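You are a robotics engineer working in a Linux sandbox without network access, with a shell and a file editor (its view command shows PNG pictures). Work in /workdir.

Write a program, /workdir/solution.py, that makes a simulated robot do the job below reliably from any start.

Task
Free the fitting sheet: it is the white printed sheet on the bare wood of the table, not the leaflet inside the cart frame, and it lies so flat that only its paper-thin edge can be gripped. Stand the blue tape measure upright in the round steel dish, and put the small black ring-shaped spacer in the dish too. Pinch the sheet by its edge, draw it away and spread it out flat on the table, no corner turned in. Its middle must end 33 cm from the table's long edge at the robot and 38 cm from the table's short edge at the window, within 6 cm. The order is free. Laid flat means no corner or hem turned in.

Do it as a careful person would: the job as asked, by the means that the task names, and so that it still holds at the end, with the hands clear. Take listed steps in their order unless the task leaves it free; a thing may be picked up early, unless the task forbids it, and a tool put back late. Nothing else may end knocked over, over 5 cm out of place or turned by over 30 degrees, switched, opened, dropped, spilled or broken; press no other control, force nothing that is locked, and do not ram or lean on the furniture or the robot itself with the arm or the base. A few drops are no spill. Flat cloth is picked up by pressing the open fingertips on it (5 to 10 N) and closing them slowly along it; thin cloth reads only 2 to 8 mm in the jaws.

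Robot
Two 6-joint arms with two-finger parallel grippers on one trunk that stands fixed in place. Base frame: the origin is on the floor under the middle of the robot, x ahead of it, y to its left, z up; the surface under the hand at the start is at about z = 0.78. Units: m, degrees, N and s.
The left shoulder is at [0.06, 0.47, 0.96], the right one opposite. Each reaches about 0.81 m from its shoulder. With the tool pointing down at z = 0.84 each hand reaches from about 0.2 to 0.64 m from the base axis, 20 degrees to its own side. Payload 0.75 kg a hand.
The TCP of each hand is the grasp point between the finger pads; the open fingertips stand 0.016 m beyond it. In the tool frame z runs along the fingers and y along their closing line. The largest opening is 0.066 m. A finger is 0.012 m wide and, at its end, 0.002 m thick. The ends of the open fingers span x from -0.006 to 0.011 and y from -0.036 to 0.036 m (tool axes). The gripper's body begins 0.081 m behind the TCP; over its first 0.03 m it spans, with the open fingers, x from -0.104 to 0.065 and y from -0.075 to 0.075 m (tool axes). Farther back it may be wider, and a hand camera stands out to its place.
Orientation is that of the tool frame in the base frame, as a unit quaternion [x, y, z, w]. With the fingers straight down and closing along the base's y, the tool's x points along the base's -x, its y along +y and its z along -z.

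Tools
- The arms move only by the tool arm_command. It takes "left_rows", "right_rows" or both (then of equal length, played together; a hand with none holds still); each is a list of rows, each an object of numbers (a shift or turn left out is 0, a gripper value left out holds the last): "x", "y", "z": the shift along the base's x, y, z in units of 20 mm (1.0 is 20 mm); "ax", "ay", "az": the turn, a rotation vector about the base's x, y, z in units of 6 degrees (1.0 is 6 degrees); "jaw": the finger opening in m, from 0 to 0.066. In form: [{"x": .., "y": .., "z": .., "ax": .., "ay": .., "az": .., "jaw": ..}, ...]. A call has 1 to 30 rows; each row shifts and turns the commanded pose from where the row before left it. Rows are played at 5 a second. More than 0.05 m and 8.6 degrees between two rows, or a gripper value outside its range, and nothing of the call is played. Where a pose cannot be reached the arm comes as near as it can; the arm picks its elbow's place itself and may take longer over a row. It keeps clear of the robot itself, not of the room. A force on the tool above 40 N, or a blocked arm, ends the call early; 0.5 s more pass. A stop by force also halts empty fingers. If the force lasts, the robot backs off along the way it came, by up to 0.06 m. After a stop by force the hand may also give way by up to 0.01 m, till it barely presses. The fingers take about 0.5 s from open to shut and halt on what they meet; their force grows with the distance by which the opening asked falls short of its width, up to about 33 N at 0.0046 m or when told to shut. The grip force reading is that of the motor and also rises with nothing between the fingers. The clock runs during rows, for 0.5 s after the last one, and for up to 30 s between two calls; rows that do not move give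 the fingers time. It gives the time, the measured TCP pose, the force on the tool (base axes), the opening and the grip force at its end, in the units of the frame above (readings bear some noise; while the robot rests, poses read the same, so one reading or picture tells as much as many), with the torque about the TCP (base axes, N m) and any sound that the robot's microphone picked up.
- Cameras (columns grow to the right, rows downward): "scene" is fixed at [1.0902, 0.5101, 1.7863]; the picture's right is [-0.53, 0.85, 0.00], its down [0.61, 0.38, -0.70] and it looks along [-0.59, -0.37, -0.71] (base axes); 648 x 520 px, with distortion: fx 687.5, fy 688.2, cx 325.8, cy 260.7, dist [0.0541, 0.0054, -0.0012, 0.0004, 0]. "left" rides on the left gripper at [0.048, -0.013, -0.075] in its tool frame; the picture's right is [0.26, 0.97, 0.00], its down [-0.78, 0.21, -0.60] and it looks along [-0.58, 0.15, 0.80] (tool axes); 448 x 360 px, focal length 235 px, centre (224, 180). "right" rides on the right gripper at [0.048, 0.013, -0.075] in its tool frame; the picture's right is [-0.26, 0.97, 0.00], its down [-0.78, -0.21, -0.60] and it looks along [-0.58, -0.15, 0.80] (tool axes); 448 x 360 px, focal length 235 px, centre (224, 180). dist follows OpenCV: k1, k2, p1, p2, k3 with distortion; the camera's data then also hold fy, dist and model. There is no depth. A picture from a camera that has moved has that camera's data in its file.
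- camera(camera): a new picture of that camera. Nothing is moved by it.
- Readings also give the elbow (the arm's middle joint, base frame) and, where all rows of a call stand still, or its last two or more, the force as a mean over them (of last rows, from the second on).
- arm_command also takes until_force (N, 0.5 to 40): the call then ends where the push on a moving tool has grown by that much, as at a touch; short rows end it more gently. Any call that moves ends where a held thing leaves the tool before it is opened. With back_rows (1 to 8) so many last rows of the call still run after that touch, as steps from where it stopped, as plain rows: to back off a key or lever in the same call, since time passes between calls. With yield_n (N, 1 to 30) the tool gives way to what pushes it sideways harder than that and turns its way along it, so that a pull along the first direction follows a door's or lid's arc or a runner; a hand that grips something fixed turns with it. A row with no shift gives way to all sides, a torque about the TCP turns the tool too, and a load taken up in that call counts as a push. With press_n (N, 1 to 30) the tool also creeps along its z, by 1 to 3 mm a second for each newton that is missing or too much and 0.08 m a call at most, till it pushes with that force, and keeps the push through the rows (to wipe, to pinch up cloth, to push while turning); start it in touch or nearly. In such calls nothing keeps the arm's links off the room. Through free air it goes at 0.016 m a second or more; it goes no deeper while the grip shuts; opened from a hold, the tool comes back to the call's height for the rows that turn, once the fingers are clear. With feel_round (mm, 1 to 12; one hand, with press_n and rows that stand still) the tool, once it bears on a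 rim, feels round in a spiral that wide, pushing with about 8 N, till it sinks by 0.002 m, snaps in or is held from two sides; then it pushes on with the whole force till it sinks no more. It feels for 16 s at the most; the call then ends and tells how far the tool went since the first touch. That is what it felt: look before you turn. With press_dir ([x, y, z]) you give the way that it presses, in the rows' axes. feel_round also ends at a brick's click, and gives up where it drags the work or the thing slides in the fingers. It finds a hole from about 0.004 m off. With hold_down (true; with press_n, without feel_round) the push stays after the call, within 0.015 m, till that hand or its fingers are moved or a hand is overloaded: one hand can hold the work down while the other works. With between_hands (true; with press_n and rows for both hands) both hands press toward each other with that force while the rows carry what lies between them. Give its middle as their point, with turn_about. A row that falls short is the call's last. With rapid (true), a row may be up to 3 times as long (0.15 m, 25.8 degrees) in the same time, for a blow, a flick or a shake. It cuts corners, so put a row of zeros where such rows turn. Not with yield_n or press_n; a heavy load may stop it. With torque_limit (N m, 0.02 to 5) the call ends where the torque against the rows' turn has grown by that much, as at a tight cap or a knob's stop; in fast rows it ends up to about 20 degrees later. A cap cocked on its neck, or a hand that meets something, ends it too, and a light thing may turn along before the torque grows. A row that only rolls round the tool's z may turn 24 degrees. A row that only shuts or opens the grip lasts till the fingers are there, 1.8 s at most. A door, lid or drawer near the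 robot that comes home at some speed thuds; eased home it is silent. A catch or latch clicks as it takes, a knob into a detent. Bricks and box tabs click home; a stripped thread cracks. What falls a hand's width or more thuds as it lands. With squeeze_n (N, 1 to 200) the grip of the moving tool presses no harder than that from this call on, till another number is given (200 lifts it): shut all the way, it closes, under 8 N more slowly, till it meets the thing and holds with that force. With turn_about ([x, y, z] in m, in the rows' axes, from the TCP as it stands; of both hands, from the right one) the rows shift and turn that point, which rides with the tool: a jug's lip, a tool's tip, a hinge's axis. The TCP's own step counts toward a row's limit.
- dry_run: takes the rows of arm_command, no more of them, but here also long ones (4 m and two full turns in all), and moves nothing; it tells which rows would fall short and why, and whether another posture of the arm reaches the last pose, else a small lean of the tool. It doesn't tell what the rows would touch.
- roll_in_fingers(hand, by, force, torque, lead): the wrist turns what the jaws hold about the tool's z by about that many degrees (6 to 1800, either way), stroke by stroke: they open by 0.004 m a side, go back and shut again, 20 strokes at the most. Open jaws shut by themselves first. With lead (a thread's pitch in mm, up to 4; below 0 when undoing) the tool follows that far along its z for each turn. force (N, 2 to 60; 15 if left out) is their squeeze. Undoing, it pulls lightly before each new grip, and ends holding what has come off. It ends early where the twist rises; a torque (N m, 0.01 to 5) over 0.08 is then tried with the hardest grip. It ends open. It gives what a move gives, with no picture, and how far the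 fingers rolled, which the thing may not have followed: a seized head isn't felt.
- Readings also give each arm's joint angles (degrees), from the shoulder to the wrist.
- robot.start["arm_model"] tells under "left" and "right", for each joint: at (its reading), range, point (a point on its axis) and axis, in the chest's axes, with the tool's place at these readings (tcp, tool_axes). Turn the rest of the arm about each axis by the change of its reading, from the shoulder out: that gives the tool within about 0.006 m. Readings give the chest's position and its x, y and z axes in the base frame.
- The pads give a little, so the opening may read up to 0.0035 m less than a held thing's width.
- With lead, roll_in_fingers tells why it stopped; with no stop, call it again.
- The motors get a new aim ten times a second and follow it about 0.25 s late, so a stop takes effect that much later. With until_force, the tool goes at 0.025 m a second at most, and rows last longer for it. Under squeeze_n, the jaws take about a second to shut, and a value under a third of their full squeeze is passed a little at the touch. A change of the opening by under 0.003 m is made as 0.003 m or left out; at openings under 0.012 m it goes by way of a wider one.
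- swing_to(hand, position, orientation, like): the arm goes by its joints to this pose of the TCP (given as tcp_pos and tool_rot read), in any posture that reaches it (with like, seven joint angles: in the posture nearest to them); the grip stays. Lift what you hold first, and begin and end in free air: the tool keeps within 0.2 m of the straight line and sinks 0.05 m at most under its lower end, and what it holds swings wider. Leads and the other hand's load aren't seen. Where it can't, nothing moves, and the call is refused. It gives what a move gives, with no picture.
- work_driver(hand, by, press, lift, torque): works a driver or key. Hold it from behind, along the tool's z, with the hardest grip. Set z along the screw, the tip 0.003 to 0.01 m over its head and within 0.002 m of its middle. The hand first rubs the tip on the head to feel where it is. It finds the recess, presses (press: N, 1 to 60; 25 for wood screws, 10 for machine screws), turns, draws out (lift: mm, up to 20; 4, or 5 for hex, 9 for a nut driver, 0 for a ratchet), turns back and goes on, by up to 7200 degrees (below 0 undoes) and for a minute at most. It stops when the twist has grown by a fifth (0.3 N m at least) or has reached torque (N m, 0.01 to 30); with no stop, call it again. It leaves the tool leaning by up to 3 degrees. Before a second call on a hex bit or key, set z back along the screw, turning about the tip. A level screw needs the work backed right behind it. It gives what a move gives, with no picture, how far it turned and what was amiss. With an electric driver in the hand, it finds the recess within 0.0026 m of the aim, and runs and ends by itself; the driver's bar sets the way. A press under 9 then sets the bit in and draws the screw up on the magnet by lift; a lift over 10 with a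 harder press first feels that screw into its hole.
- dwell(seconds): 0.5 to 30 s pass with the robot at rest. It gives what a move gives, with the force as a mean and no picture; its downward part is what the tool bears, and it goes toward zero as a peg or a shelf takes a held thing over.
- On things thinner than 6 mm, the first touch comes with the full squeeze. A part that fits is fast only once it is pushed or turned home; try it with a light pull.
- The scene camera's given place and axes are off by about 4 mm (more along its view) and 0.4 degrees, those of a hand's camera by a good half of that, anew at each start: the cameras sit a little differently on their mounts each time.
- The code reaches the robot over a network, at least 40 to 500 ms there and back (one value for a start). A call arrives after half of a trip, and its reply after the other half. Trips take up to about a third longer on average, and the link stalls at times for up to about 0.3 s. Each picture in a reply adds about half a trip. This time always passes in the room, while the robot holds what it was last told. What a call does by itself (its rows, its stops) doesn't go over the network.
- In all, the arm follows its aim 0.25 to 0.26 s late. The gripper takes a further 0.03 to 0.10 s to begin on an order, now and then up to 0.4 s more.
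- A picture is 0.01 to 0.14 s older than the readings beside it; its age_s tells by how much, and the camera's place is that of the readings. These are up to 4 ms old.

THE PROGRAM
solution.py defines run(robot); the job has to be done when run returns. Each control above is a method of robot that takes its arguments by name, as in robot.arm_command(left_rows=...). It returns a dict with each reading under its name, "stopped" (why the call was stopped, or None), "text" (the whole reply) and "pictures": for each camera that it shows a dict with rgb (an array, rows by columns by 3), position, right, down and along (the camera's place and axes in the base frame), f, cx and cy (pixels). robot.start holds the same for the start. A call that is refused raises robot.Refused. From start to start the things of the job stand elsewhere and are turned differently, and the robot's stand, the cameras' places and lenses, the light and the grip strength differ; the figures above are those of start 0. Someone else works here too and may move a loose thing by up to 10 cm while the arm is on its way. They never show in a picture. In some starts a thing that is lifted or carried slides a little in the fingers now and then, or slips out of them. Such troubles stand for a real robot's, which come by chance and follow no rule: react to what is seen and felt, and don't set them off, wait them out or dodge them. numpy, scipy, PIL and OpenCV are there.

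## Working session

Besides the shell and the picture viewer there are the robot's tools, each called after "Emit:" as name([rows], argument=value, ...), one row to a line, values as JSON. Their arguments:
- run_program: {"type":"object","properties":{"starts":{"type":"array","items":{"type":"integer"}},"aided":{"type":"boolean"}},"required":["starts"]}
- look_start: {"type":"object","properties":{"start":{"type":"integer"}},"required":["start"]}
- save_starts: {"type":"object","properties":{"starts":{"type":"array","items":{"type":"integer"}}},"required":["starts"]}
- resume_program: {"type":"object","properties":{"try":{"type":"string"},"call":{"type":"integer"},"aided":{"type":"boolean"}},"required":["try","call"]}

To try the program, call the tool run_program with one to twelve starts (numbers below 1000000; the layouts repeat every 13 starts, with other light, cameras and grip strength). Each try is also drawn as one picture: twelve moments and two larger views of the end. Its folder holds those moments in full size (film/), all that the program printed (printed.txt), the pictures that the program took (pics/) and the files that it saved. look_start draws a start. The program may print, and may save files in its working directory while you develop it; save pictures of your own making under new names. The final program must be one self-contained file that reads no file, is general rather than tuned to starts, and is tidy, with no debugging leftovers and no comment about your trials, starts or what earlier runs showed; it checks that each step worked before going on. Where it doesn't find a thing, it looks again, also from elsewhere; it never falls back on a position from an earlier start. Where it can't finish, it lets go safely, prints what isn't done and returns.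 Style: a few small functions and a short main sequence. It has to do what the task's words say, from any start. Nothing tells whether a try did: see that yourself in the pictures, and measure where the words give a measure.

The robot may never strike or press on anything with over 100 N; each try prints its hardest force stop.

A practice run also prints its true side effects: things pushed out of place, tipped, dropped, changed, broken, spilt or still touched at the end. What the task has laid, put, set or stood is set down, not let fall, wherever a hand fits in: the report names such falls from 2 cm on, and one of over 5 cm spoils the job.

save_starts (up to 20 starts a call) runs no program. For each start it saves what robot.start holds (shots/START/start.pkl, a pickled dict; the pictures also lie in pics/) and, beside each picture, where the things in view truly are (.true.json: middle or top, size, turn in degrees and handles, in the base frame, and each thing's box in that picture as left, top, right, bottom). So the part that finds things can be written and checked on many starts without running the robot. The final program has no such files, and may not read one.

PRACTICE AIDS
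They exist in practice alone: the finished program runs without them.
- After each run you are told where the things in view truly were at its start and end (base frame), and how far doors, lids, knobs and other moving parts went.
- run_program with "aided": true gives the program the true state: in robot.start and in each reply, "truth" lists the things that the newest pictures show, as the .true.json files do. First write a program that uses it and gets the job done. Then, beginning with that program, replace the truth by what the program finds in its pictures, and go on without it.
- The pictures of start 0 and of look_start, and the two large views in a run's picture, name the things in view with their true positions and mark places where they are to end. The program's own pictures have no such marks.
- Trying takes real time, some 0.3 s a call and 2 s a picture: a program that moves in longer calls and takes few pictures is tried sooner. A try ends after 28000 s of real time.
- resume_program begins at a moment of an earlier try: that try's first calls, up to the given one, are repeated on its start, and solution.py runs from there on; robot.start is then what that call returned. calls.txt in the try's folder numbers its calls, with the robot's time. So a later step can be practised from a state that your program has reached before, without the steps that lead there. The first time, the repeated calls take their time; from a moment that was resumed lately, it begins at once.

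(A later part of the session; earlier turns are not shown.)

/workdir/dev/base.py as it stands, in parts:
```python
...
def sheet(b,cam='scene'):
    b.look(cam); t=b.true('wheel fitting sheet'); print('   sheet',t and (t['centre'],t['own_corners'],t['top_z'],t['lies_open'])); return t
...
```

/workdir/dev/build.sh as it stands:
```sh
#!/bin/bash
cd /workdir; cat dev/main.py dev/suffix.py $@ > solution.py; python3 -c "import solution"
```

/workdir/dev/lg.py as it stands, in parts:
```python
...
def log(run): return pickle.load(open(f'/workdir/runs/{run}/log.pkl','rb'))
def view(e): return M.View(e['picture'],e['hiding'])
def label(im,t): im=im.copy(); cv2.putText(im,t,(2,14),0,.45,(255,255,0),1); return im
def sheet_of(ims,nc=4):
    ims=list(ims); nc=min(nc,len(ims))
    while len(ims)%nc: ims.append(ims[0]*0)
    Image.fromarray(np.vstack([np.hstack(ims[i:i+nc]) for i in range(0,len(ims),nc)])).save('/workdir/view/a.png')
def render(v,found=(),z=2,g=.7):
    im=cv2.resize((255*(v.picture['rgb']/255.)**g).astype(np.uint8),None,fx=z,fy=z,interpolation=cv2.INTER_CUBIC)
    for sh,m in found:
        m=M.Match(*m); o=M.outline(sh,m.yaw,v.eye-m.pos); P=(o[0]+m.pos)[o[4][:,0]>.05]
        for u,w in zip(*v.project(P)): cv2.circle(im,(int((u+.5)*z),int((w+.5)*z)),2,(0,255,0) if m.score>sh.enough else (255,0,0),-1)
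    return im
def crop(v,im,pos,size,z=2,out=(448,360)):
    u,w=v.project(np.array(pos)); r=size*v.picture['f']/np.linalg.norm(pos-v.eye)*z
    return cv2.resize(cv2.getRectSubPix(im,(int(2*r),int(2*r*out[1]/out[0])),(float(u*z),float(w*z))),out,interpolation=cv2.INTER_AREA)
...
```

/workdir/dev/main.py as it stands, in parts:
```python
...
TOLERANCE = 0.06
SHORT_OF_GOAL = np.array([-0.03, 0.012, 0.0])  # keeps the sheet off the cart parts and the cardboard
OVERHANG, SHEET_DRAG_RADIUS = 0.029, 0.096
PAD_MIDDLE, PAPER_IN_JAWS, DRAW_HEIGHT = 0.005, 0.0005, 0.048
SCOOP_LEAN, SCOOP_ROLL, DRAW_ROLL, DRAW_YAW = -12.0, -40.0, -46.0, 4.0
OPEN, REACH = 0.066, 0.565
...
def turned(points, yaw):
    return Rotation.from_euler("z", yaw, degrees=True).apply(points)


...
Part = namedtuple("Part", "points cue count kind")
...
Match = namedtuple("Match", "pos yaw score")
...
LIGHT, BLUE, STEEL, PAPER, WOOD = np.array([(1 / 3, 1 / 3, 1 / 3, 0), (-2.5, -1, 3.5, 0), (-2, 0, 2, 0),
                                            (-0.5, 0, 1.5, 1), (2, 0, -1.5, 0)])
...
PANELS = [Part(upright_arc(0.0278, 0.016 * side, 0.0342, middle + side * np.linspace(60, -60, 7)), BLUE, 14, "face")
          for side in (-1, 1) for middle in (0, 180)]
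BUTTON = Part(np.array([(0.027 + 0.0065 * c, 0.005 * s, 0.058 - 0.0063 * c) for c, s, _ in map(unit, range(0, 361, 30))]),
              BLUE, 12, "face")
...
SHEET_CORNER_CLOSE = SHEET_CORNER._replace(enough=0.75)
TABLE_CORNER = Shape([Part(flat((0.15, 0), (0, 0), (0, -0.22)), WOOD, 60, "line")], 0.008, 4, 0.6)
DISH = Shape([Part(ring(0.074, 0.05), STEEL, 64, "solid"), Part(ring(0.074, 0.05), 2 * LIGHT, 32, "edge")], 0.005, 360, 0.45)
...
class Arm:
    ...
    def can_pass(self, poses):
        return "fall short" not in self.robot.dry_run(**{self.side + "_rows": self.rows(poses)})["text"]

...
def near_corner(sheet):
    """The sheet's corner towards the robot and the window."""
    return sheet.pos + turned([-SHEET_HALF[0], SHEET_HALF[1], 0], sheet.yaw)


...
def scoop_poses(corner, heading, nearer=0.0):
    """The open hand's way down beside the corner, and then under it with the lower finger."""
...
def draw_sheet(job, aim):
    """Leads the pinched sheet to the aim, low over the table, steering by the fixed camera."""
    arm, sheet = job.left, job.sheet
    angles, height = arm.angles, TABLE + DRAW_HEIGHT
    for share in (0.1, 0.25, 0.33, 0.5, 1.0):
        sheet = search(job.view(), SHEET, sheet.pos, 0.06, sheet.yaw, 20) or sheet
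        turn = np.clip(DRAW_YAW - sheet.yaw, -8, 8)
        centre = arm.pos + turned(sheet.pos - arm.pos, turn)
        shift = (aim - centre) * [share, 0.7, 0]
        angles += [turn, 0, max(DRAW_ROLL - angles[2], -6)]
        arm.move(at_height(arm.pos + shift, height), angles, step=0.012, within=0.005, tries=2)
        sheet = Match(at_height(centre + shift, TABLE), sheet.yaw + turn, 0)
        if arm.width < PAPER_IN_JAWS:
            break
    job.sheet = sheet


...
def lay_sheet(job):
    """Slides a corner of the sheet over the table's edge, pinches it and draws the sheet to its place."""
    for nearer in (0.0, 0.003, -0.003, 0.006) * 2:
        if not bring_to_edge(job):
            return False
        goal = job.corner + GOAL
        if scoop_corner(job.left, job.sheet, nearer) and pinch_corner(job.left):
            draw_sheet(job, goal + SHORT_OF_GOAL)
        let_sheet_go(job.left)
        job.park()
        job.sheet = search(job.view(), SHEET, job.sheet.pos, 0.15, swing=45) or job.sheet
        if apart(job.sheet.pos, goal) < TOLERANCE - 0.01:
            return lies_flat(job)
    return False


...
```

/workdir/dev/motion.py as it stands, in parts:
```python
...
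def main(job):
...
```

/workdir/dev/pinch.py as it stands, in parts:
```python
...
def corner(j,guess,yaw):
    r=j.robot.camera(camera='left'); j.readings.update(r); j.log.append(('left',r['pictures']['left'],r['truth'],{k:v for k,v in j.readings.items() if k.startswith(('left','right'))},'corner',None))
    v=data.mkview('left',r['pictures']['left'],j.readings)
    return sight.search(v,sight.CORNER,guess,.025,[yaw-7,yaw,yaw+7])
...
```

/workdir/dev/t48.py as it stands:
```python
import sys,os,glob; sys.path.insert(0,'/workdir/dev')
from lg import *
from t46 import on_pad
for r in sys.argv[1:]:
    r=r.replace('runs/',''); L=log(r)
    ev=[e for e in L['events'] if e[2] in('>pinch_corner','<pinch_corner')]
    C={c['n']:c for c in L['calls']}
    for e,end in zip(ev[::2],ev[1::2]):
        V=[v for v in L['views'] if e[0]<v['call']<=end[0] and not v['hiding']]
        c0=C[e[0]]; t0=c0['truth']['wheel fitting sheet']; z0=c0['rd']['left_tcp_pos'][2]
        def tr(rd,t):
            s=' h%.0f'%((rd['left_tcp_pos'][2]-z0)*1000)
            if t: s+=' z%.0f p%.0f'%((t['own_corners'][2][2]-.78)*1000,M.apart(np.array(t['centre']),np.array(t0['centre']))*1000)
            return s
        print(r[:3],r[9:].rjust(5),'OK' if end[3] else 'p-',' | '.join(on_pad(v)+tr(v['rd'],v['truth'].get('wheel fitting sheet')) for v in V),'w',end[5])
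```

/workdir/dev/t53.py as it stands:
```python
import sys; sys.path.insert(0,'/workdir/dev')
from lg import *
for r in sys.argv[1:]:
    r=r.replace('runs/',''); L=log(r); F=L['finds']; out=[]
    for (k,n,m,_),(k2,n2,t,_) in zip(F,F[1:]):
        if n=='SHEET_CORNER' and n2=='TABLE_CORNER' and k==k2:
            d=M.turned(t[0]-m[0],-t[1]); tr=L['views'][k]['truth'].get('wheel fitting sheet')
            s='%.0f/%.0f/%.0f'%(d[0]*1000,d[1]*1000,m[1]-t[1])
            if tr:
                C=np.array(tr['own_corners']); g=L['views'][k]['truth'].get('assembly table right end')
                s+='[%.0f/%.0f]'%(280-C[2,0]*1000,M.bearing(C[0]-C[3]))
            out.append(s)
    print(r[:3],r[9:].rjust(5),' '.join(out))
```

Emit:
run_program(starts=[3008,3009,3010,3011,3012,3013,3014,3015,3016,3017])

```text
start 3008: the program ran to its end; ended at 296 s after 226 calls; force stops 0; side effects: none; picture: runs/105_start3008/film.png
truly, at the start (base frame, m): tape measure middle [0.333, 0.233, 0.814], turned 15.0 degrees; parts dish top [0.38, -0.14, 0.802], turned 90.0 degrees; wheel spacer middle [0.479, 0.004, 0.791], turned -67.0 degrees; wheel fitting sheet middle [0.415, 0.135, 0.78], its own corners [[0.533, 0.001, 0.78], [0.513, 0.284, 0.78], [0.297, 0.269, 0.78], [0.317, -0.014, 0.78]], 100% lying open; assembly table right end top [0.61, 0.14, 0.78], turned 90.0 degrees; steel parts dish middle [0.38, -0.14, 0.809], turned 90.0 degrees; lock nut middle [0.512, -0.218, 0.849], turned 90.0 degrees
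truly, at the end (base frame, m): tape measure middle [0.391, -0.132, 0.836], turned -90.0 degrees; wheel spacer middle [0.348, -0.144, 0.813], turned -113.0 degrees; wheel fitting sheet middle [0.583, 0.148, 0.78], its own corners [[0.7, 0.013, 0.78], [0.682, 0.297, 0.78], [0.466, 0.283, 0.78], [0.484, -0.001, 0.78]], 100% lying open; assembly table right end top [0.61, 0.14, 0.78], turned 90.0 degrees; steel parts dish middle [0.38, -0.14, 0.809], turned 90.0 degrees; lock nut middle [0.512, -0.218, 0.849], turned 90.0 degrees
dri+ hov+ gra+ set+ put+ see+ sto dri+ hov+ gra+ set+ pas hov+ gra+ set+ put+ see+ sto see+ see+ sur+ sli sur+ bri+ sco+ pin+ dra lie+ stops 0

start 3009: the program ran to its end; ended at 287 s after 211 calls; force stops 0; side effects: none; picture: runs/105_start3009/film.png
truly, at the start (base frame, m): tape measure middle [0.367, 0.173, 0.814], turned 39.0 degrees; parts dish top [0.38, -0.14, 0.802], turned 90.0 degrees; wheel spacer middle [0.377, 0.079, 0.791], turned 33.0 degrees; wheel fitting sheet middle [0.415, 0.135, 0.78], its own corners [[0.533, 0.001, 0.78], [0.513, 0.284, 0.78], [0.297, 0.269, 0.78], [0.317, -0.014, 0.78]], 100% lying open; assembly table right end top [0.61, 0.14, 0.78], turned 90.0 degrees; steel parts dish middle [0.38, -0.14, 0.809], turned 90.0 degrees; lock nut middle [0.513, -0.218, 0.849], turned 90.0 degrees
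truly, at the end (base frame, m): tape measure middle [0.394, -0.136, 0.836], turned -91.0 degrees; wheel spacer middle [0.343, -0.141, 0.813], turned -25.0 degrees; wheel fitting sheet middle [0.581, 0.159, 0.78], its own corners [[0.7, 0.027, 0.78], [0.676, 0.31, 0.78], [0.461, 0.291, 0.78], [0.485, 0.008, 0.78]], 100% lying open; assembly table right end top [0.61, 0.14, 0.78], turned 90.0 degrees; steel parts dish middle [0.379, -0.141, 0.809], turned 90.0 degrees; lock nut middle [0.513, -0.218, 0.849], turned 90.0 degrees
dri+ hov+ gra+ set+ put+ see+ sto dri+ hov+ gra+ set+ pas hov+ gra+ set+ put+ see+ sto see+ see+ sur+ sli sur+ bri+ sco+ pin+ dra lie+ stops 0

start 3010: the program ran to its end; ended at 400 s after 262 calls; force stops 0; side effects: none; picture: runs/105_start3010/film.png
truly, at the start (base frame, m): tape measure middle [0.456, 0.156, 0.814], turned 43.0 degrees; parts dish top [0.38, -0.14, 0.802], turned 90.0 degrees; wheel spacer middle [0.474, 0.057, 0.791], turned -69.0 degrees; wheel fitting sheet middle [0.415, 0.135, 0.78], its own corners [[0.533, 0.001, 0.78], [0.513, 0.284, 0.78], [0.297, 0.269, 0.78], [0.317, -0.014, 0.78]], 100% lying open; assembly table right end top [0.61, 0.14, 0.78], turned 90.0 degrees; steel parts dish middle [0.38, -0.14, 0.809], turned 90.0 degrees; lock nut middle [0.512, -0.218, 0.849], turned 90.0 degrees; tow handle middle [0.763, 0.4, 0.793], turned 90.0 degrees
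truly, at the end (base frame, m): tape measure middle [0.394, -0.132, 0.836], turned -95.0 degrees; parts dish top [0.38, -0.14, 0.802], turned 90.0 degrees; wheel spacer middle [0.342, -0.145, 0.813], turned -133.0 degrees; wheel fitting sheet middle [0.578, 0.144, 0.78], its own corners [[0.692, 0.007, 0.78], [0.68, 0.29, 0.78], [0.464, 0.281, 0.78], [0.477, -0.003, 0.78]], 100% lying open; assembly table right end top [0.61, 0.14, 0.78], turned 90.0 degrees; steel parts dish middle [0.38, -0.14, 0.809], turned 90.0 degrees; lock nut middle [0.512, -0.218, 0.849], turned 90.0 degrees
dri+ hov+ gra+ set+ pas hov+ gra+ set+ put+ see+ sto dri+ hov+ gra+ set+ pas hov+ gra+ set+ put+ see+ sto see+ see+ sur+ sli sur+ bri+ sco+ pin+ dra lie+ stops 0

start 3011: the program ran to its end; ended at 289 s after 201 calls; force stops 0; side effects: none; picture: runs/105_start3011/film.png
truly, at the start (base frame, m): tape measure middle [0.332, 0.044, 0.814], turned -81.0 degrees; parts dish top [0.38, -0.19, 0.802], turned 90.0 degrees; wheel spacer middle [0.429, 0.102, 0.791], turned 131.0 degrees; wheel fitting sheet middle [0.415, 0.085, 0.78], its own corners [[0.533, -0.049, 0.78], [0.513, 0.234, 0.78], [0.297, 0.219, 0.78], [0.317, -0.064, 0.78]], 100% lying open; assembly table right end top [0.61, 0.09, 0.78], turned 90.0 degrees; steel parts dish middle [0.38, -0.19, 0.809], turned 90.0 degrees; lock nut middle [0.512, -0.268, 0.849], turned 90.0 degrees
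truly, at the end (base frame, m): tape measure middle [0.395, -0.188, 0.836], turned -92.0 degrees; parts dish top [0.38, -0.19, 0.802], turned 90.0 degrees; wheel spacer middle [0.35, -0.187, 0.813], turned 51.0 degrees; wheel fitting sheet middle [0.578, 0.096, 0.78], its own corners [[0.696, -0.038, 0.78], [0.675, 0.245, 0.78], [0.46, 0.229, 0.78], [0.48, -0.054, 0.78]], 100% lying open; assembly table right end top [0.61, 0.09, 0.78], turned 90.0 degrees; steel parts dish middle [0.38, -0.19, 0.809], turned 90.0 degrees; lock nut middle [0.512, -0.268, 0.849], turned 90.0 degrees
dri+ hov+ gra+ set+ put+ see+ sto dri+ hov+ gra+ set+ pas hov+ gra+ set+ put+ see+ sto see+ see+ sur+ sli sur+ bri+ sco+ pin+ dra lie+ stops 0

start 3012: the program ran to its end; ended at 289 s after 239 calls; force stops 0; side effects: none; picture: runs/105_start3012/film.png
truly, at the start (base frame, m): tape measure middle [0.349, 0.246, 0.814], turned -165.0 degrees; parts dish top [0.38, -0.14, 0.802], turned 90.0 degrees; wheel spacer middle [0.364, 0.129, 0.791], turned -128.0 degrees; wheel fitting sheet middle [0.415, 0.135, 0.78], its own corners [[0.533, 0.001, 0.78], [0.513, 0.284, 0.78], [0.297, 0.269, 0.78], [0.317, -0.014, 0.78]], 100% lying open; assembly table right end top [0.61, 0.14, 0.78], turned 90.0 degrees; steel parts dish middle [0.38, -0.14, 0.809], turned 90.0 degrees; lock nut middle [0.512, -0.218, 0.849], turned 90.0 degrees; tow handle middle [0.763, 0.4, 0.793], turned 90.0 degrees
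truly, at the end (base frame, m): tape measure middle [0.389, -0.131, 0.836], turned 87.0 degrees; parts dish top [0.38, -0.14, 0.802], turned 90.0 degrees; wheel fitting sheet middle [0.581, 0.145, 0.78], its own corners [[0.695, 0.008, 0.78], [0.683, 0.291, 0.78], [0.467, 0.282, 0.78], [0.479, -0.002, 0.78]], 100% lying open; assembly table right end top [0.61, 0.14, 0.78], turned 90.0 degrees; steel parts dish middle [0.38, -0.14, 0.809], turned 90.0 degrees; lock nut middle [0.512, -0.218, 0.849], turned 90.0 degrees
dri+ hov+ gra+ set+ pas hov+ gra+ set+ put+ see+ sto dri+ hov+ gra+ set+ pas hov+ gra+ set+ put+ see+ sto see+ see+ sur+ sli sur+ bri+ sco+ pin+ dra lie+ stops 0

start 3013: the program ran to its end; ended at 327 s after 257 calls; force stops 0; side effects: none; picture: runs/105_start3013/film.png
truly, at the start (base frame, m): tape measure middle [0.307, 0.281, 0.814], turned 45.0 degrees; parts dish top [0.38, -0.09, 0.802], turned 90.0 degrees; wheel spacer middle [0.513, 0.054, 0.791], turned 73.0 degrees; wheel fitting sheet middle [0.415, 0.185, 0.78], its own corners [[0.533, 0.051, 0.78], [0.513, 0.334, 0.78], [0.297, 0.319, 0.78], [0.317, 0.036, 0.78]], 100% lying open; assembly table right end top [0.61, 0.19, 0.78], turned 90.0 degrees; steel parts dish middle [0.38, -0.09, 0.809], turned 90.0 degrees; lock nut middle [0.512, -0.168, 0.849], turned 90.0 degrees; tow handle middle [0.763, 0.45, 0.793], turned 90.0 degrees; rubber mallet middle [0.9, 0.295, 0.809], turned -177.0 degrees
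truly, at the end (base frame, m): tape measure middle [0.386, -0.095, 0.836], turned 89.0 degrees; parts dish top [0.38, -0.09, 0.802], turned 90.0 degrees; wheel spacer middle [0.353, -0.082, 0.813], turned -5.0 degrees; wheel fitting sheet middle [0.592, 0.191, 0.781], its own corners [[0.713, 0.061, 0.787], [0.685, 0.343, 0.782], [0.471, 0.322, 0.78], [0.499, 0.039, 0.78]], 100% lying open; assembly table right end top [0.61, 0.19, 0.78], turned 90.0 degrees; steel parts dish middle [0.38, -0.09, 0.809], turned 90.0 degrees; lock nut middle [0.512, -0.168, 0.849], turned 90.0 degrees
dri+ hov+ gra+ set+ pas hov+ gra+ set+ put+ see+ sto dri+ hov+ gra+ set+ pas hov+ gra+ set+ put+ see+ sto see+ see+ sur+ sli sur+ bri+ sco+ pin+ dra lie+ stops 0

start 3014: the program ran to its end; ended at 292 s after 236 calls; force stops 0; side effects: none; picture: runs/105_start3014/film.png
truly, at the start (base frame, m): tape measure middle [0.435, 0.221, 0.814], turned 177.0 degrees; parts dish top [0.38, -0.14, 0.802], turned 90.0 degrees; wheel spacer middle [0.332, 0.072, 0.791], turned 63.0 degrees; wheel fitting sheet middle [0.415, 0.135, 0.78], its own corners [[0.533, 0.001, 0.78], [0.513, 0.284, 0.78], [0.297, 0.269, 0.78], [0.317, -0.014, 0.78]], 100% lying open; assembly table right end top [0.61, 0.14, 0.78], turned 90.0 degrees; steel parts dish middle [0.38, -0.14, 0.809], turned 90.0 degrees; lock nut middle [0.512, -0.218, 0.849], turned 90.0 degrees
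truly, at the end (base frame, m): tape measure middle [0.398, -0.131, 0.836], turned 91.0 degrees; wheel spacer middle [0.349, -0.131, 0.813], turned 19.0 degrees; wheel fitting sheet middle [0.586, 0.156, 0.78], its own corners [[0.704, 0.021, 0.78], [0.685, 0.305, 0.78], [0.469, 0.29, 0.78], [0.488, 0.007, 0.78]], 100% lying open; assembly table right end top [0.61, 0.14, 0.78], turned 90.0 degrees; steel parts dish middle [0.38, -0.14, 0.809], turned 90.0 degrees; lock nut middle [0.512, -0.218, 0.849], turned 90.0 degrees; lock nut middle [0.333, -0.542, 0.849], turned 90.0 degrees
dri+ hov+ gra+ set+ put+ see+ sto dri+ hov+ gra+ set+ pas hov+ gra+ set+ put+ see+ sto see+ see+ sur+ sli sur+ bri+ sco+ pin+ dra lie+ stops 0

start 3015: the program ran to its end; ended at 274 s after 247 calls; force stops 0; side effects: none; picture: runs/105_start3015/film.png
truly, at the start (base frame, m): tape measure middle [0.423, 0.082, 0.814], turned -57.0 degrees; parts dish top [0.38, -0.14, 0.802], turned 90.0 degrees; wheel spacer middle [0.459, 0.16, 0.791], turned 158.0 degrees; wheel fitting sheet middle [0.415, 0.135, 0.78], its own corners [[0.533, 0.001, 0.78], [0.513, 0.284, 0.78], [0.297, 0.269, 0.78], [0.317, -0.014, 0.78]], 100% lying open; assembly table right end top [0.61, 0.14, 0.78], turned 90.0 degrees; steel parts dish middle [0.38, -0.14, 0.809], turned 90.0 degrees; lock nut middle [0.512, -0.218, 0.849], turned 90.0 degrees
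truly, at the end (base frame, m): tape measure middle [0.388, -0.133, 0.836], turned -88.0 degrees; parts dish top [0.377, -0.141, 0.802], turned 87.0 degrees; wheel spacer middle [0.342, -0.132, 0.813], turned 70.0 degrees; wheel fitting sheet middle [0.584, 0.146, 0.78], its own corners [[0.704, 0.014, 0.78], [0.68, 0.297, 0.78], [0.464, 0.278, 0.78], [0.489, -0.004, 0.78]], 100% lying open; assembly table right end top [0.61, 0.14, 0.78], turned 90.0 degrees; steel parts dish middle [0.377, -0.141, 0.809], turned 87.0 degrees; lock nut middle [0.512, -0.218, 0.849], turned 90.0 degrees
dri+ hov+ gra+ set+ pas hov+ gra+ set+ put+ see+ sto dri+ hov+ gra+ set+ pas hov+ gra+ set+ put+ see+ sto see+ see+ sur+ sli sur+ bri+ sco+ pin+ dra lie+ stops 0

start 3016: the program ran to its end; ended at 372 s after 260 calls; force stops 0; side effects: none; picture: runs/105_start3016/film.png
truly, at the start (base frame, m): tape measure middle [0.447, 0.099, 0.814], turned -138.0 degrees; parts dish top [0.38, -0.14, 0.802], turned 90.0 degrees; wheel spacer middle [0.373, 0.06, 0.791], turned -141.0 degrees; wheel fitting sheet middle [0.415, 0.135, 0.78], its own corners [[0.533, 0.001, 0.78], [0.513, 0.284, 0.78], [0.297, 0.269, 0.78], [0.317, -0.014, 0.78]], 100% lying open; assembly table right end top [0.61, 0.14, 0.78], turned 90.0 degrees; steel parts dish middle [0.38, -0.14, 0.809], turned 90.0 degrees; lock nut middle [0.513, -0.218, 0.849], turned 90.0 degrees
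truly, at the end (base frame, m): tape measure middle [0.409, -0.134, 0.836], turned 89.0 degrees; wheel spacer middle [0.348, -0.136, 0.813], turned 157.0 degrees; wheel fitting sheet middle [0.585, 0.155, 0.78], its own corners [[0.705, 0.023, 0.78], [0.681, 0.306, 0.78], [0.466, 0.288, 0.78], [0.49, 0.005, 0.78]], 100% lying open; assembly table right end top [0.61, 0.14, 0.78], turned 90.0 degrees; steel parts dish middle [0.38, -0.14, 0.809], turned 90.0 degrees; lock nut middle [0.513, -0.218, 0.849], turned 90.0 degrees; lock nut middle [0.333, -0.542, 0.849], turned 90.0 degrees
dri+ hov+ gra+ set+ put+ see+ sto dri+ hov+ gra+ set+ pas hov+ gra+ set+ put+ see+ sto see+ see+ sur+ sli sur+ sli sur+ sli sur+ bri+ sco+ pin+ dra lie+ stops 0

start 3017: the program ran to its end; ended at 292 s after 252 calls; force stops 0; side effects: none; picture: runs/105_start3017/film.png
truly, at the start (base frame, m): tape measure middle [0.402, 0.086, 0.814], turned -147.0 degrees; parts dish top [0.38, -0.14, 0.802], turned 90.0 degrees; wheel spacer middle [0.484, 0.159, 0.791], turned -96.0 degrees; wheel fitting sheet middle [0.415, 0.135, 0.78], its own corners [[0.533, 0.001, 0.78], [0.513, 0.284, 0.78], [0.297, 0.269, 0.78], [0.317, -0.014, 0.78]], 100% lying open; assembly table right end top [0.61, 0.14, 0.78], turned 90.0 degrees; steel parts dish middle [0.38, -0.14, 0.809], turned 90.0 degrees; lock nut middle [0.512, -0.218, 0.849], turned 90.0 degrees; tow handle middle [0.763, 0.4, 0.793], turned 90.0 degrees
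truly, at the end (base frame, m): tape measure middle [0.395, -0.131, 0.836], turned 89.0 degrees; wheel spacer middle [0.348, -0.14, 0.813], turned 157.0 degrees; wheel fitting sheet middle [0.58, 0.151, 0.78], its own corners [[0.697, 0.016, 0.78], [0.678, 0.299, 0.78], [0.463, 0.285, 0.78], [0.482, 0.002, 0.78]], 100% lying open; assembly table right end top [0.61, 0.14, 0.78], turned 90.0 degrees; steel parts dish middle [0.38, -0.14, 0.809], turned 90.0 degrees; lock nut middle [0.512, -0.218, 0.849], turned 90.0 degrees
dri+ hov+ gra+ set+ pas hov+ gra+ set+ put+ see+ sto dri+ hov+ gra+ set+ pas hov+ gra+ set+ put+ see+ sto see+ see+ sur+ sli sur+ bri+ sco+ pin+ dra lie+ stops 0
```

```bash
cd /workdir && python3 dev/t48.py runs/105_* | cut -c1-150; python3 dev/t53.py runs/105_*; grep -A12 '>draw_sheet' runs/105_start3013/events.txt; cat > dev/t56.py <<'E'
import sys; sys.path.insert(0,'/workdir/dev')
from lg import *
ims=[]
for r,y in (('105_start3013',.17),('105_start3014',.12)):
    L=log(r); I=[i for i,v in enumerate(L['views']) if 'dist' in v['picture']]
    s=[e[0] for e in L['events'] if e[2]=='<draw_sheet'][0]
    a=[i for i in I if L['views'][i]['call']<=s][-1]
    for i in (a,I[-1]):
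        v=view(L['views'][i]); im=render(v,z=3,g=1); ims.append(label(crop(v,im,np.array([.6,y,.78]),.25,z=3,out=(720,560)),r+' '+str(i)))
sheet_of(ims,2)
E
python3 dev/t56.py
```

```text
105  3008 OK 44:(-2,-15) h12 w 0.0014
105  3009 OK 45:(2,-17) h13 w 0.0015
105  3010 OK 45:(2,-14) h11 w 0.0015
105  3011 OK 44:(-1,-13) h12 w 0.0014
105  3012 OK 45:(0,-14) h12 w 0.0017
105  3013 OK 45:(2,-14) h12 w 0.0016
105  3014 OK 44:(4,-20) h12 w 0.0016
105  3015 OK 45:(-1,-15) h13 w 0.0016
105  3016 OK 44:(3,-19) h13 w 0.0016
105  3017 OK 45:(4,-17) h12 w 0.0016
105  3008 -15/253/5 32/235/-1
105  3009 -9/260/4 39/238/4
105  3010 -18/237/1 33/237/-0
105  3011 -22/236/2 39/239/5
105  3012 -13/246/4 41/238/2
105  3013 -14/256/6 38/237/1
105  3014 -16/257/6 32/231/1
105  3015 -9/245/8 30/233/1
105  3016 -15/250/4 44/242/5 -23/240/1 33/234/-0
105  3017 -17/251/2 38/236/1
235 301 >draw_sheet
236 301 see 52 SHEET [0.352, 0.196] 0 0.73 
239 304 see 53 SHEET [0.363, 0.19] -4 0.81 
242 307 see 54 SHEET [0.422, 0.205] 2 0.68 
244 308 see 55 SHEET [0.477, 0.226] 4 0.68 
246 311 see 56 SHEET [0.529, 0.219] 7 0.74 
247 313 <draw_sheet None
253 324 see 57 SHEET [0.579, 0.196] 6 0.9 
253 324 >lies_flat
254 324 see 58 SHEET_CORNER [0.458, 0.326] 6 0.88 
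255 324 see 59 SHEET_CORNER [0.488, 0.043] 95 0.92 
256 324 see 60 SHEET_CORNER [0.702, 0.067] 188 0.92 
257 324 see 61 SHEET_CORNER [0.672, 0.349] 277 0.85 
```

View /workdir/view/a.png

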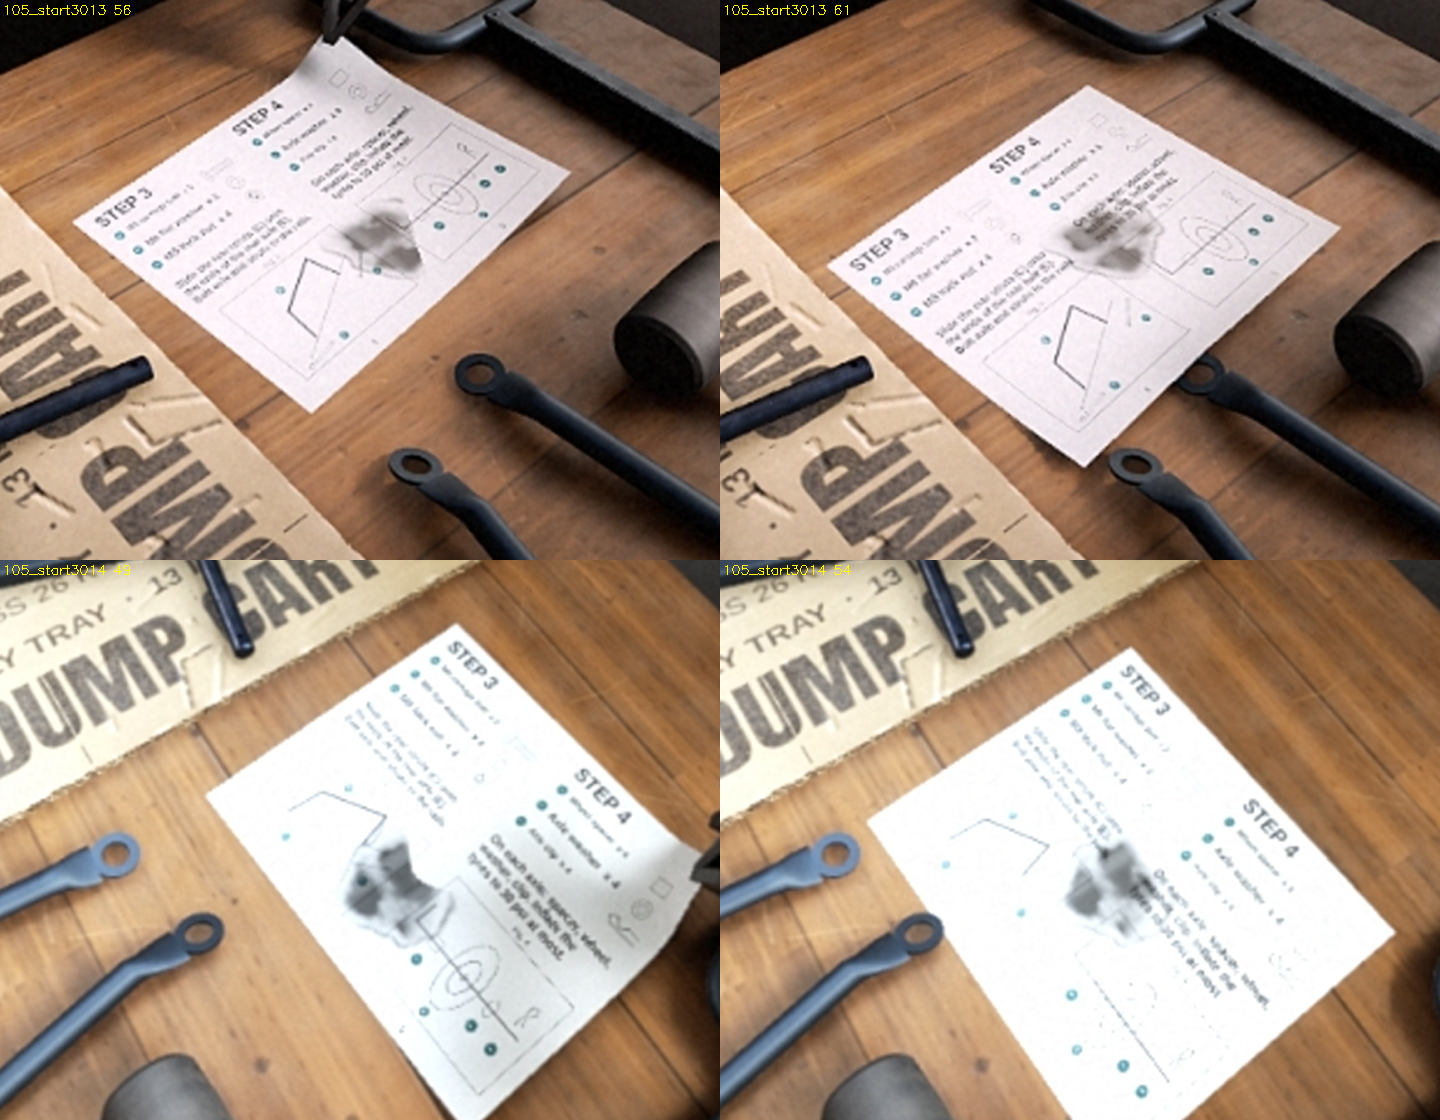

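```bash
cd /workdir && cat > dev/t57.py <<'E'
import sys; sys.path.insert(0,'/workdir/dev')
from lg import *
for r in sys.argv[1:]:
    r=r.replace('runs/',''); L=log(r); F=L['finds']; goal=None
    for (k0,n0,s,_),(k,n,m,_),(k2,n2,t,_) in zip(F,F[1:],F[2:]):
        if n=='SHEET_CORNER' and n2=='TABLE_CORNER' and k==k2 and n0=='SHEET':
            goal=M.near_corner(M.Match(*s))+M.turned(t[0]-m[0],-t[1])+M.GOAL
    s=[m for k,n,m,_ in F if n=='SHEET'][-1]
    print(r,'seen off',((s[0]-goal)[:2]*1000).round(),'yaw',round(s[1]))
E
python3 dev/t57.py runs/105_*; echo true: "-27,8 -29,19 -32,4 -32,6 -29,5 -18,1 -24,16 -26,6 -25,15 -30,11"
```

```text
105_start3008 seen off [-28.   8.] yaw 4
105_start3009 seen off [-30.  15.] yaw 5
105_start3010 seen off [-32.  10.] yaw 2
105_start3011 seen off [-29.  10.] yaw 4
105_start3012 seen off [-30.   8.] yaw 3
105_start3013 seen off [-21.  -2.] yaw 6
105_start3014 seen off [-27.  12.] yaw 4
105_start3015 seen off [-29.   7.] yaw 5
105_start3016 seen off [-31.  16.] yaw 5
105_start3017 seen off [-30.  10.] yaw 4
true: -27,8 -29,19 -32,4 -32,6 -29,5 -18,1 -24,16 -26,6 -25,15 -30,11
```

```bash
cd /workdir && python3 - <<'E'
s=open('dev/main.py').read()
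def R(a,b):
    global s
    assert s.count(a)==1,a
    s=s.replace(a,b)
R("SHORT_OF_GOAL = np.array([-0.03, 0.012, 0.0])","SHORT_OF_GOAL = np.array([-0.039, 0.01, 0.0])")
R("SCOOP_LEAN, SCOOP_ROLL, DRAW_ROLL, DRAW_YAW = -12.0, -40.0, -46.0, 4.0","SCOOP_LEAN, SCOOP_ROLL, DRAW_ROLL = -12.0, -40.0, -46.0")
R("np.clip(DRAW_YAW - sheet.yaw, -8, 8)","np.clip(-sheet.yaw, -8, 8)")
R("< TOLERANCE - 0.01:","< TOLERANCE - 0.008:")
R('''"""Leads the pinched sheet to the aim, low over the table, steering by the fixed camera."""''',
  '''"""Leads the pinched sheet to the aim, low over the table and square to it, steering by the fixed camera."""''')
open('dev/main.py','w').write(s)
import ast,collections
t=ast.parse(s)
used=collections.Counter([n.id for n in ast.walk(t) if isinstance(n,ast.Name) and isinstance(n.ctx,ast.Load)]+[n.attr for n in ast.walk(t) if isinstance(n,ast.Attribute) and isinstance(n.ctx,ast.Load)])
defs=[n.name for n in ast.walk(t) if isinstance(n,(ast.FunctionDef,ast.ClassDef))]+[n.id for n in ast.walk(t) if isinstance(n,ast.Name) and isinstance(n.ctx,ast.Store)]+[n.attr for n in ast.walk(t) if isinstance(n,ast.Attribute) and isinstance(n.ctx,ast.Store)]+[a.arg for a in ast.walk(t) if isinstance(a,ast.arg)]
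print('unused',sorted({d for d in defs if not used[d]}))
for i,l in enumerate(s.split('\n'),1):
    if len(l)>120: print(i,len(l),l)
print(max((n.end_lineno-n.lineno+1,n.name) for n in ast.walk(t) if isinstance(n,ast.FunctionDef)))
E
grep -n -i -E "truth|open\(|pickle|print|trial|start [0-9]" dev/main.py
```

```text
unused ['_', '__init__', 'run']
101 122 BUTTON = Part(np.array([(0.027 + 0.0065 * c, 0.005 * s, 0.058 - 0.0063 * c) for c, s, _ in map(unit, range(0, 361, 30))]),
109 125 DISH = Shape([Part(ring(0.074, 0.05), STEEL, 64, "solid"), Part(ring(0.074, 0.05), 2 * LIGHT, 32, "edge")], 0.005, 360, 0.45)
113 121              far=Shape([Part(CASE, -LIGHT, 24, "solid"), Part(CASE, LIGHT, 24, "edge"), *PANELS, BUTTON], 0.005, 15, 0.4,
117 124              width=0.032, height=0.067, grip_height=0.042, clearance=0.032, hover=0.075, dish_offset=0.012, dish_heading=90)
121 135                in_dish=Shape([Part(TUBE, 2 * LIGHT, 20, "edge"), Part(ring(0.007, 0.022), -2 * LIGHT, 20, "solid")], 0.003, 360, 0.65),
122 124                width=0.023, height=0.022, grip_height=0.028, clearance=0.02, hover=0.05, dish_offset=-0.033, dish_heading=0)
343 124             self.readings.update(self.robot.swing_to(hand=self.side, position=position, orientation=orientation, like=like))
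730 123             heading = next((h for h in headings if arm.can_pass(scoop_poses(corner.pos - [0.005, 0, 0], h))), headings[-1])
(23, 'outline')
829:        print("A move was refused:", refusal)
833:        print(f"Not done: the {name} is not seen {state}.")
```

```bash
cd /workdir && cp dev/main.py /tmp/before.py && python3 - <<'E'
s=open('dev/main.py').read()
def R(a,b):
    global s
    assert s.count(a)==1,a
    s=s.replace(a,b)
R('''BUTTON = Part(np.array([(0.027 + 0.0065 * c, 0.005 * s, 0.058 - 0.0063 * c) for c, s, _ in map(unit, range(0, 361, 30))]),
              BLUE, 12, "face")''','''BUTTON = Part(np.array([(0.027 + 0.0065 * c, 0.005 * s, 0.058 - 0.0063 * c)
                        for c, s, _ in map(unit, range(0, 361, 30))]), BLUE, 12, "face")''')
R('''2 * LIGHT, 32, "edge")], 0.005, 360, 0.45)''','''2 * LIGHT, 32, "edge")],
             0.005, 360, 0.45)''')
R('''*PANELS, BUTTON], 0.005, 15, 0.4,
                       blue=True),''','''*PANELS, BUTTON],
                       0.005, 15, 0.4, blue=True),''')
R('''hover=0.075, dish_offset=0.012''','''hover=0.075,
             dish_offset=0.012''')
R('''hover=0.05, dish_offset=-0.033''','''hover=0.05,
               dish_offset=-0.033''')
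R('''-2 * LIGHT, 20, "solid")], 0.003, 360, 0.65),''','''-2 * LIGHT, 20, "solid")],
                             0.003, 360, 0.65),''')
R('''            self.readings.update(self.robot.swing_to(hand=self.side, position=position, orientation=orientation, like=like))
''','''            reply = self.robot.swing_to(hand=self.side, position=position, orientation=orientation, like=like)
            self.readings.update(reply)
''')
R('''            heading = next((h for h in headings if arm.can_pass(scoop_poses(corner.pos - [0.005, 0, 0], h))), headings[-1])
''','''            passable = (h for h in headings if arm.can_pass(scoop_poses(corner.pos - [0.005, 0, 0], h)))
            heading = next(passable, headings[-1])
''')
open('dev/main.py','w').write(s)
E
awk 'length>120' dev/main.py; cp dev/main.py solution.py && python3 -c "import solution" && sed -n 1,26p solution.py && sed -n 685,795p solution.py
```

```text
"""Puts the tape measure and the spacer in the dish, then draws the fitting sheet to its place.

Things are found by matching their outlines in the pictures: roughly with the fixed camera, and
exactly with the camera of the hand that is about to touch them. Units: m and degrees, base frame.
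"""
from collections import namedtuple

import cv2
import numpy as np
from scipy.spatial.transform import Rotation

TABLE, DISH_FLOOR, DISH_RIM = 0.78, 0.802, 0.83
SHEET_HALF = np.array([0.108, 0.142])
GOAL = np.array([0.33, -0.38, 0.0])  # the sheet's middle, from the table's corner at the robot and the window
TOLERANCE = 0.06
SHORT_OF_GOAL = np.array([-0.039, 0.01, 0.0])  # keeps the sheet off the cart parts and the cardboard
OVERHANG, SHEET_DRAG_RADIUS = 0.029, 0.096
PAD_MIDDLE, PAPER_IN_JAWS, DRAW_HEIGHT = 0.005, 0.0005, 0.048
SCOOP_LEAN, SCOOP_ROLL, DRAW_ROLL = -12.0, -40.0, -46.0
OPEN, REACH = 0.066, 0.565
SURE = 0.655  # the least score of a close look that a grasp may follow
UP = np.array([0.0, 0.0, 1.0])
DOWN = Rotation.from_quat([0, 1, 0, 0])
LOWER_TIP = np.array([0.0, 0.032, 0.016])  # of the hand that scoops up the sheet's corner, in its own frame
FINGER = np.array([(0.012, -0.001, 0.018), (-0.002, -0.001, 0.018), (0.011, 0.005, 0.017), (0.02, -0.001, -0.05),
                   (-0.028, -0.001, -0.05), (0.028, 0.04, -0.04), (-0.02, 0.05, -0.05)])
    view = View(arm.view().picture)
    across, along = np.meshgrid(np.arange(-0.02, 0.025, 0.0005), np.arange(0.03, -0.02, -0.0005))
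    pad = np.stack([across, np.full_like(across, arm.width / 2), along], -1)
    white = view.sample(view.layers(0.7), arm.pos + pad @ arm.rotation.as_matrix().T)[..., :3] @ PAPER[:3]
    seed = white[0].argmax()
    patches = cv2.connectedComponents(np.uint8(white > white[0, seed] - 0.7))[1]
    return across.flat[np.argmax((patches == patches[0, seed]) * (1 + across - along))] - PAD_MIDDLE


def centre_on_pad(arm):
    """Steps sideways till the corner rests on the middle of the pad; False if it is not on the pad at all."""
    for _ in range(3):
        off = off_pad_middle(arm)
        if -0.003 < off < 0.006 or abs(off) > 0.0135:
            break
        arm.glide(arm.pos + arm.rotation.apply([np.clip(off, -0.006, 0.006), 0, 0]), arm.angles, 0.002)
    return abs(off) < 0.0135


def scoop_poses(corner, heading, nearer=0.0):
    """The open hand's way down beside the corner, and then under it with the lower finger."""
    angles = (heading, SCOOP_LEAN, SCOOP_ROLL)
    tool = attitude(angles)
    tips = [corner + turned([PAD_MIDDLE, gap, 0], heading) + tool.apply(UP) * depth
            for gap, depth in ((0.013, -0.014), (0.018, 0.027), (0.008, 0.027), (-nearer, 0.027))]
    return np.array([np.r_[tip - tool.apply(LOWER_TIP), angles] for tip in tips])


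def feel_table(arm, sheet):
    """Touches the sheet with the slanting hand's lower finger, to learn what height this posture reads there."""
    pose = scoop_poses(near_corner(sheet) + turned([0.07, -0.075, 0.025], sheet.yaw), sheet.yaw + 26)[0]
    arm.travel(pose[:3], pose[3:])
    arm.press(3)
    level = (arm.pos + arm.rotation.apply(LOWER_TIP))[2]
    arm.move(at_height(arm.pos, pose[2] + 0.01), pose[3:], step=0.015, within=0.008, tries=2)
    return level


def scoop_corner(arm, sheet, nearer):
    """Brings the lower finger under the overhanging corner, as slantwise as the robot's own stand lets the hand."""
    arm.jaw(2 * LOWER_TIP[1])
    corner = Match(at_height(near_corner(sheet), feel_table(arm, sheet)), sheet.yaw, 0)
    pose = scoop_poses(corner.pos + [0.005, 0, 0.02], sheet.yaw + 24)[0]
    arm.move(pose[:3], pose[3:], step=0.02)
    for stage in range(4):
        corner = search(arm.view(), SHEET_CORNER_CLOSE, corner.pos, 0.04, corner.yaw, 14)
        if not corner:
            return False
        if stage < 2:
            headings = corner.yaw + np.arange(22, 6, -3)
            passable = (h for h in headings if arm.can_pass(scoop_poses(corner.pos - [0.005, 0, 0], h)))
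            heading = next(passable, headings[-1])
        pose = scoop_poses(corner.pos, heading, nearer)[stage]
        arm.move(pose[:3], pose[3:], step=0.008, within=0.0015)
    return np.linalg.norm(arm.pos - pose[:3]) < 0.006


def pinch_corner(arm):
    """Shuts the hand on the corner's two faces, rising so that the paper bends up along the lower finger."""
    up = -attitude((arm.angles[0], SCOOP_LEAN, 0)).apply(UP)
    arm.move(arm.pos + up * 0.004, step=0.002, within=0.0015)  # takes up the joints' friction
    for width, rise in ((0.045, 0.008), (0.028, 0.017), (0.014, 0.012), (0.0, 0.004)):
        widths = np.linspace(arm.width, width, max(int((arm.width - width) / 0.0035), 1) + 1)[1:]
        step = dict(zip("xyz", map(float, up * rise / len(widths) / 0.02)))
        if arm.play([dict(step, jaw=float(w)) for w in widths] + [{}]):
            arm.jaw(width)
        if width > 0.04 and not centre_on_pad(arm):
            return False
    return arm.width > PAPER_IN_JAWS


def draw_sheet(job, aim):
    """Leads the pinched sheet to the aim, low over the table and square to it, steering by the fixed camera."""
    arm, sheet = job.left, job.sheet
    angles, height = arm.angles, TABLE + DRAW_HEIGHT
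    for share in (0.1, 0.25, 0.33, 0.5, 1.0):
        sheet = search(job.view(), SHEET, sheet.pos, 0.06, sheet.yaw, 20) or sheet
        turn = np.clip(-sheet.yaw, -8, 8)
        centre = arm.pos + turned(sheet.pos - arm.pos, turn)
        shift = (aim - centre) * [share, 0.7, 0]
        angles += [turn, 0, max(DRAW_ROLL - angles[2], -6)]
        arm.move(at_height(arm.pos + shift, height), angles, step=0.012, within=0.005, tries=2)
        sheet = Match(at_height(centre + shift, TABLE), sheet.yaw + turn, 0)
        if arm.width < PAPER_IN_JAWS:
            break
    job.sheet = sheet


def let_sheet_go(arm):
    """Opens the hand slowly and draws it off the corner."""
    arm.play([{"jaw": float(w)} for w in np.linspace(0.012, 0.045, 8)] + [{}])
    arm.move(arm.pos + 0.035 * unit(arm.angles[0] + 90) + 0.015 * UP, step=0.006, within=0.008, tries=2)


def lies_flat(job):
    """Whether all four corners show where those of the spread sheet belong."""
    sheet = job.sheet
    corners = [(sheet.pos + turned([*SHEET_HALF * signs, 0], sheet.yaw), sheet.yaw + 90 * k)
               for k, signs in enumerate(([-1, 1], [-1, -1], [1, -1], [1, 1]))]
    return all(job.find(SHEET_CORNER, pos, 0.005 if sheet.score else 0.04, yaw=yaw, swing=7) for pos, yaw in corners)


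def lay_sheet(job):
    """Slides a corner of the sheet over the table's edge, pinches it and draws the sheet to its place."""
    for nearer in (0.0, 0.003, -0.003, 0.006) * 2:
        if not bring_to_edge(job):
            return False
        goal = job.corner + GOAL
        if scoop_corner(job.left, job.sheet, nearer) and pinch_corner(job.left):
            draw_sheet(job, goal + SHORT_OF_GOAL)
        let_sheet_go(job.left)
```

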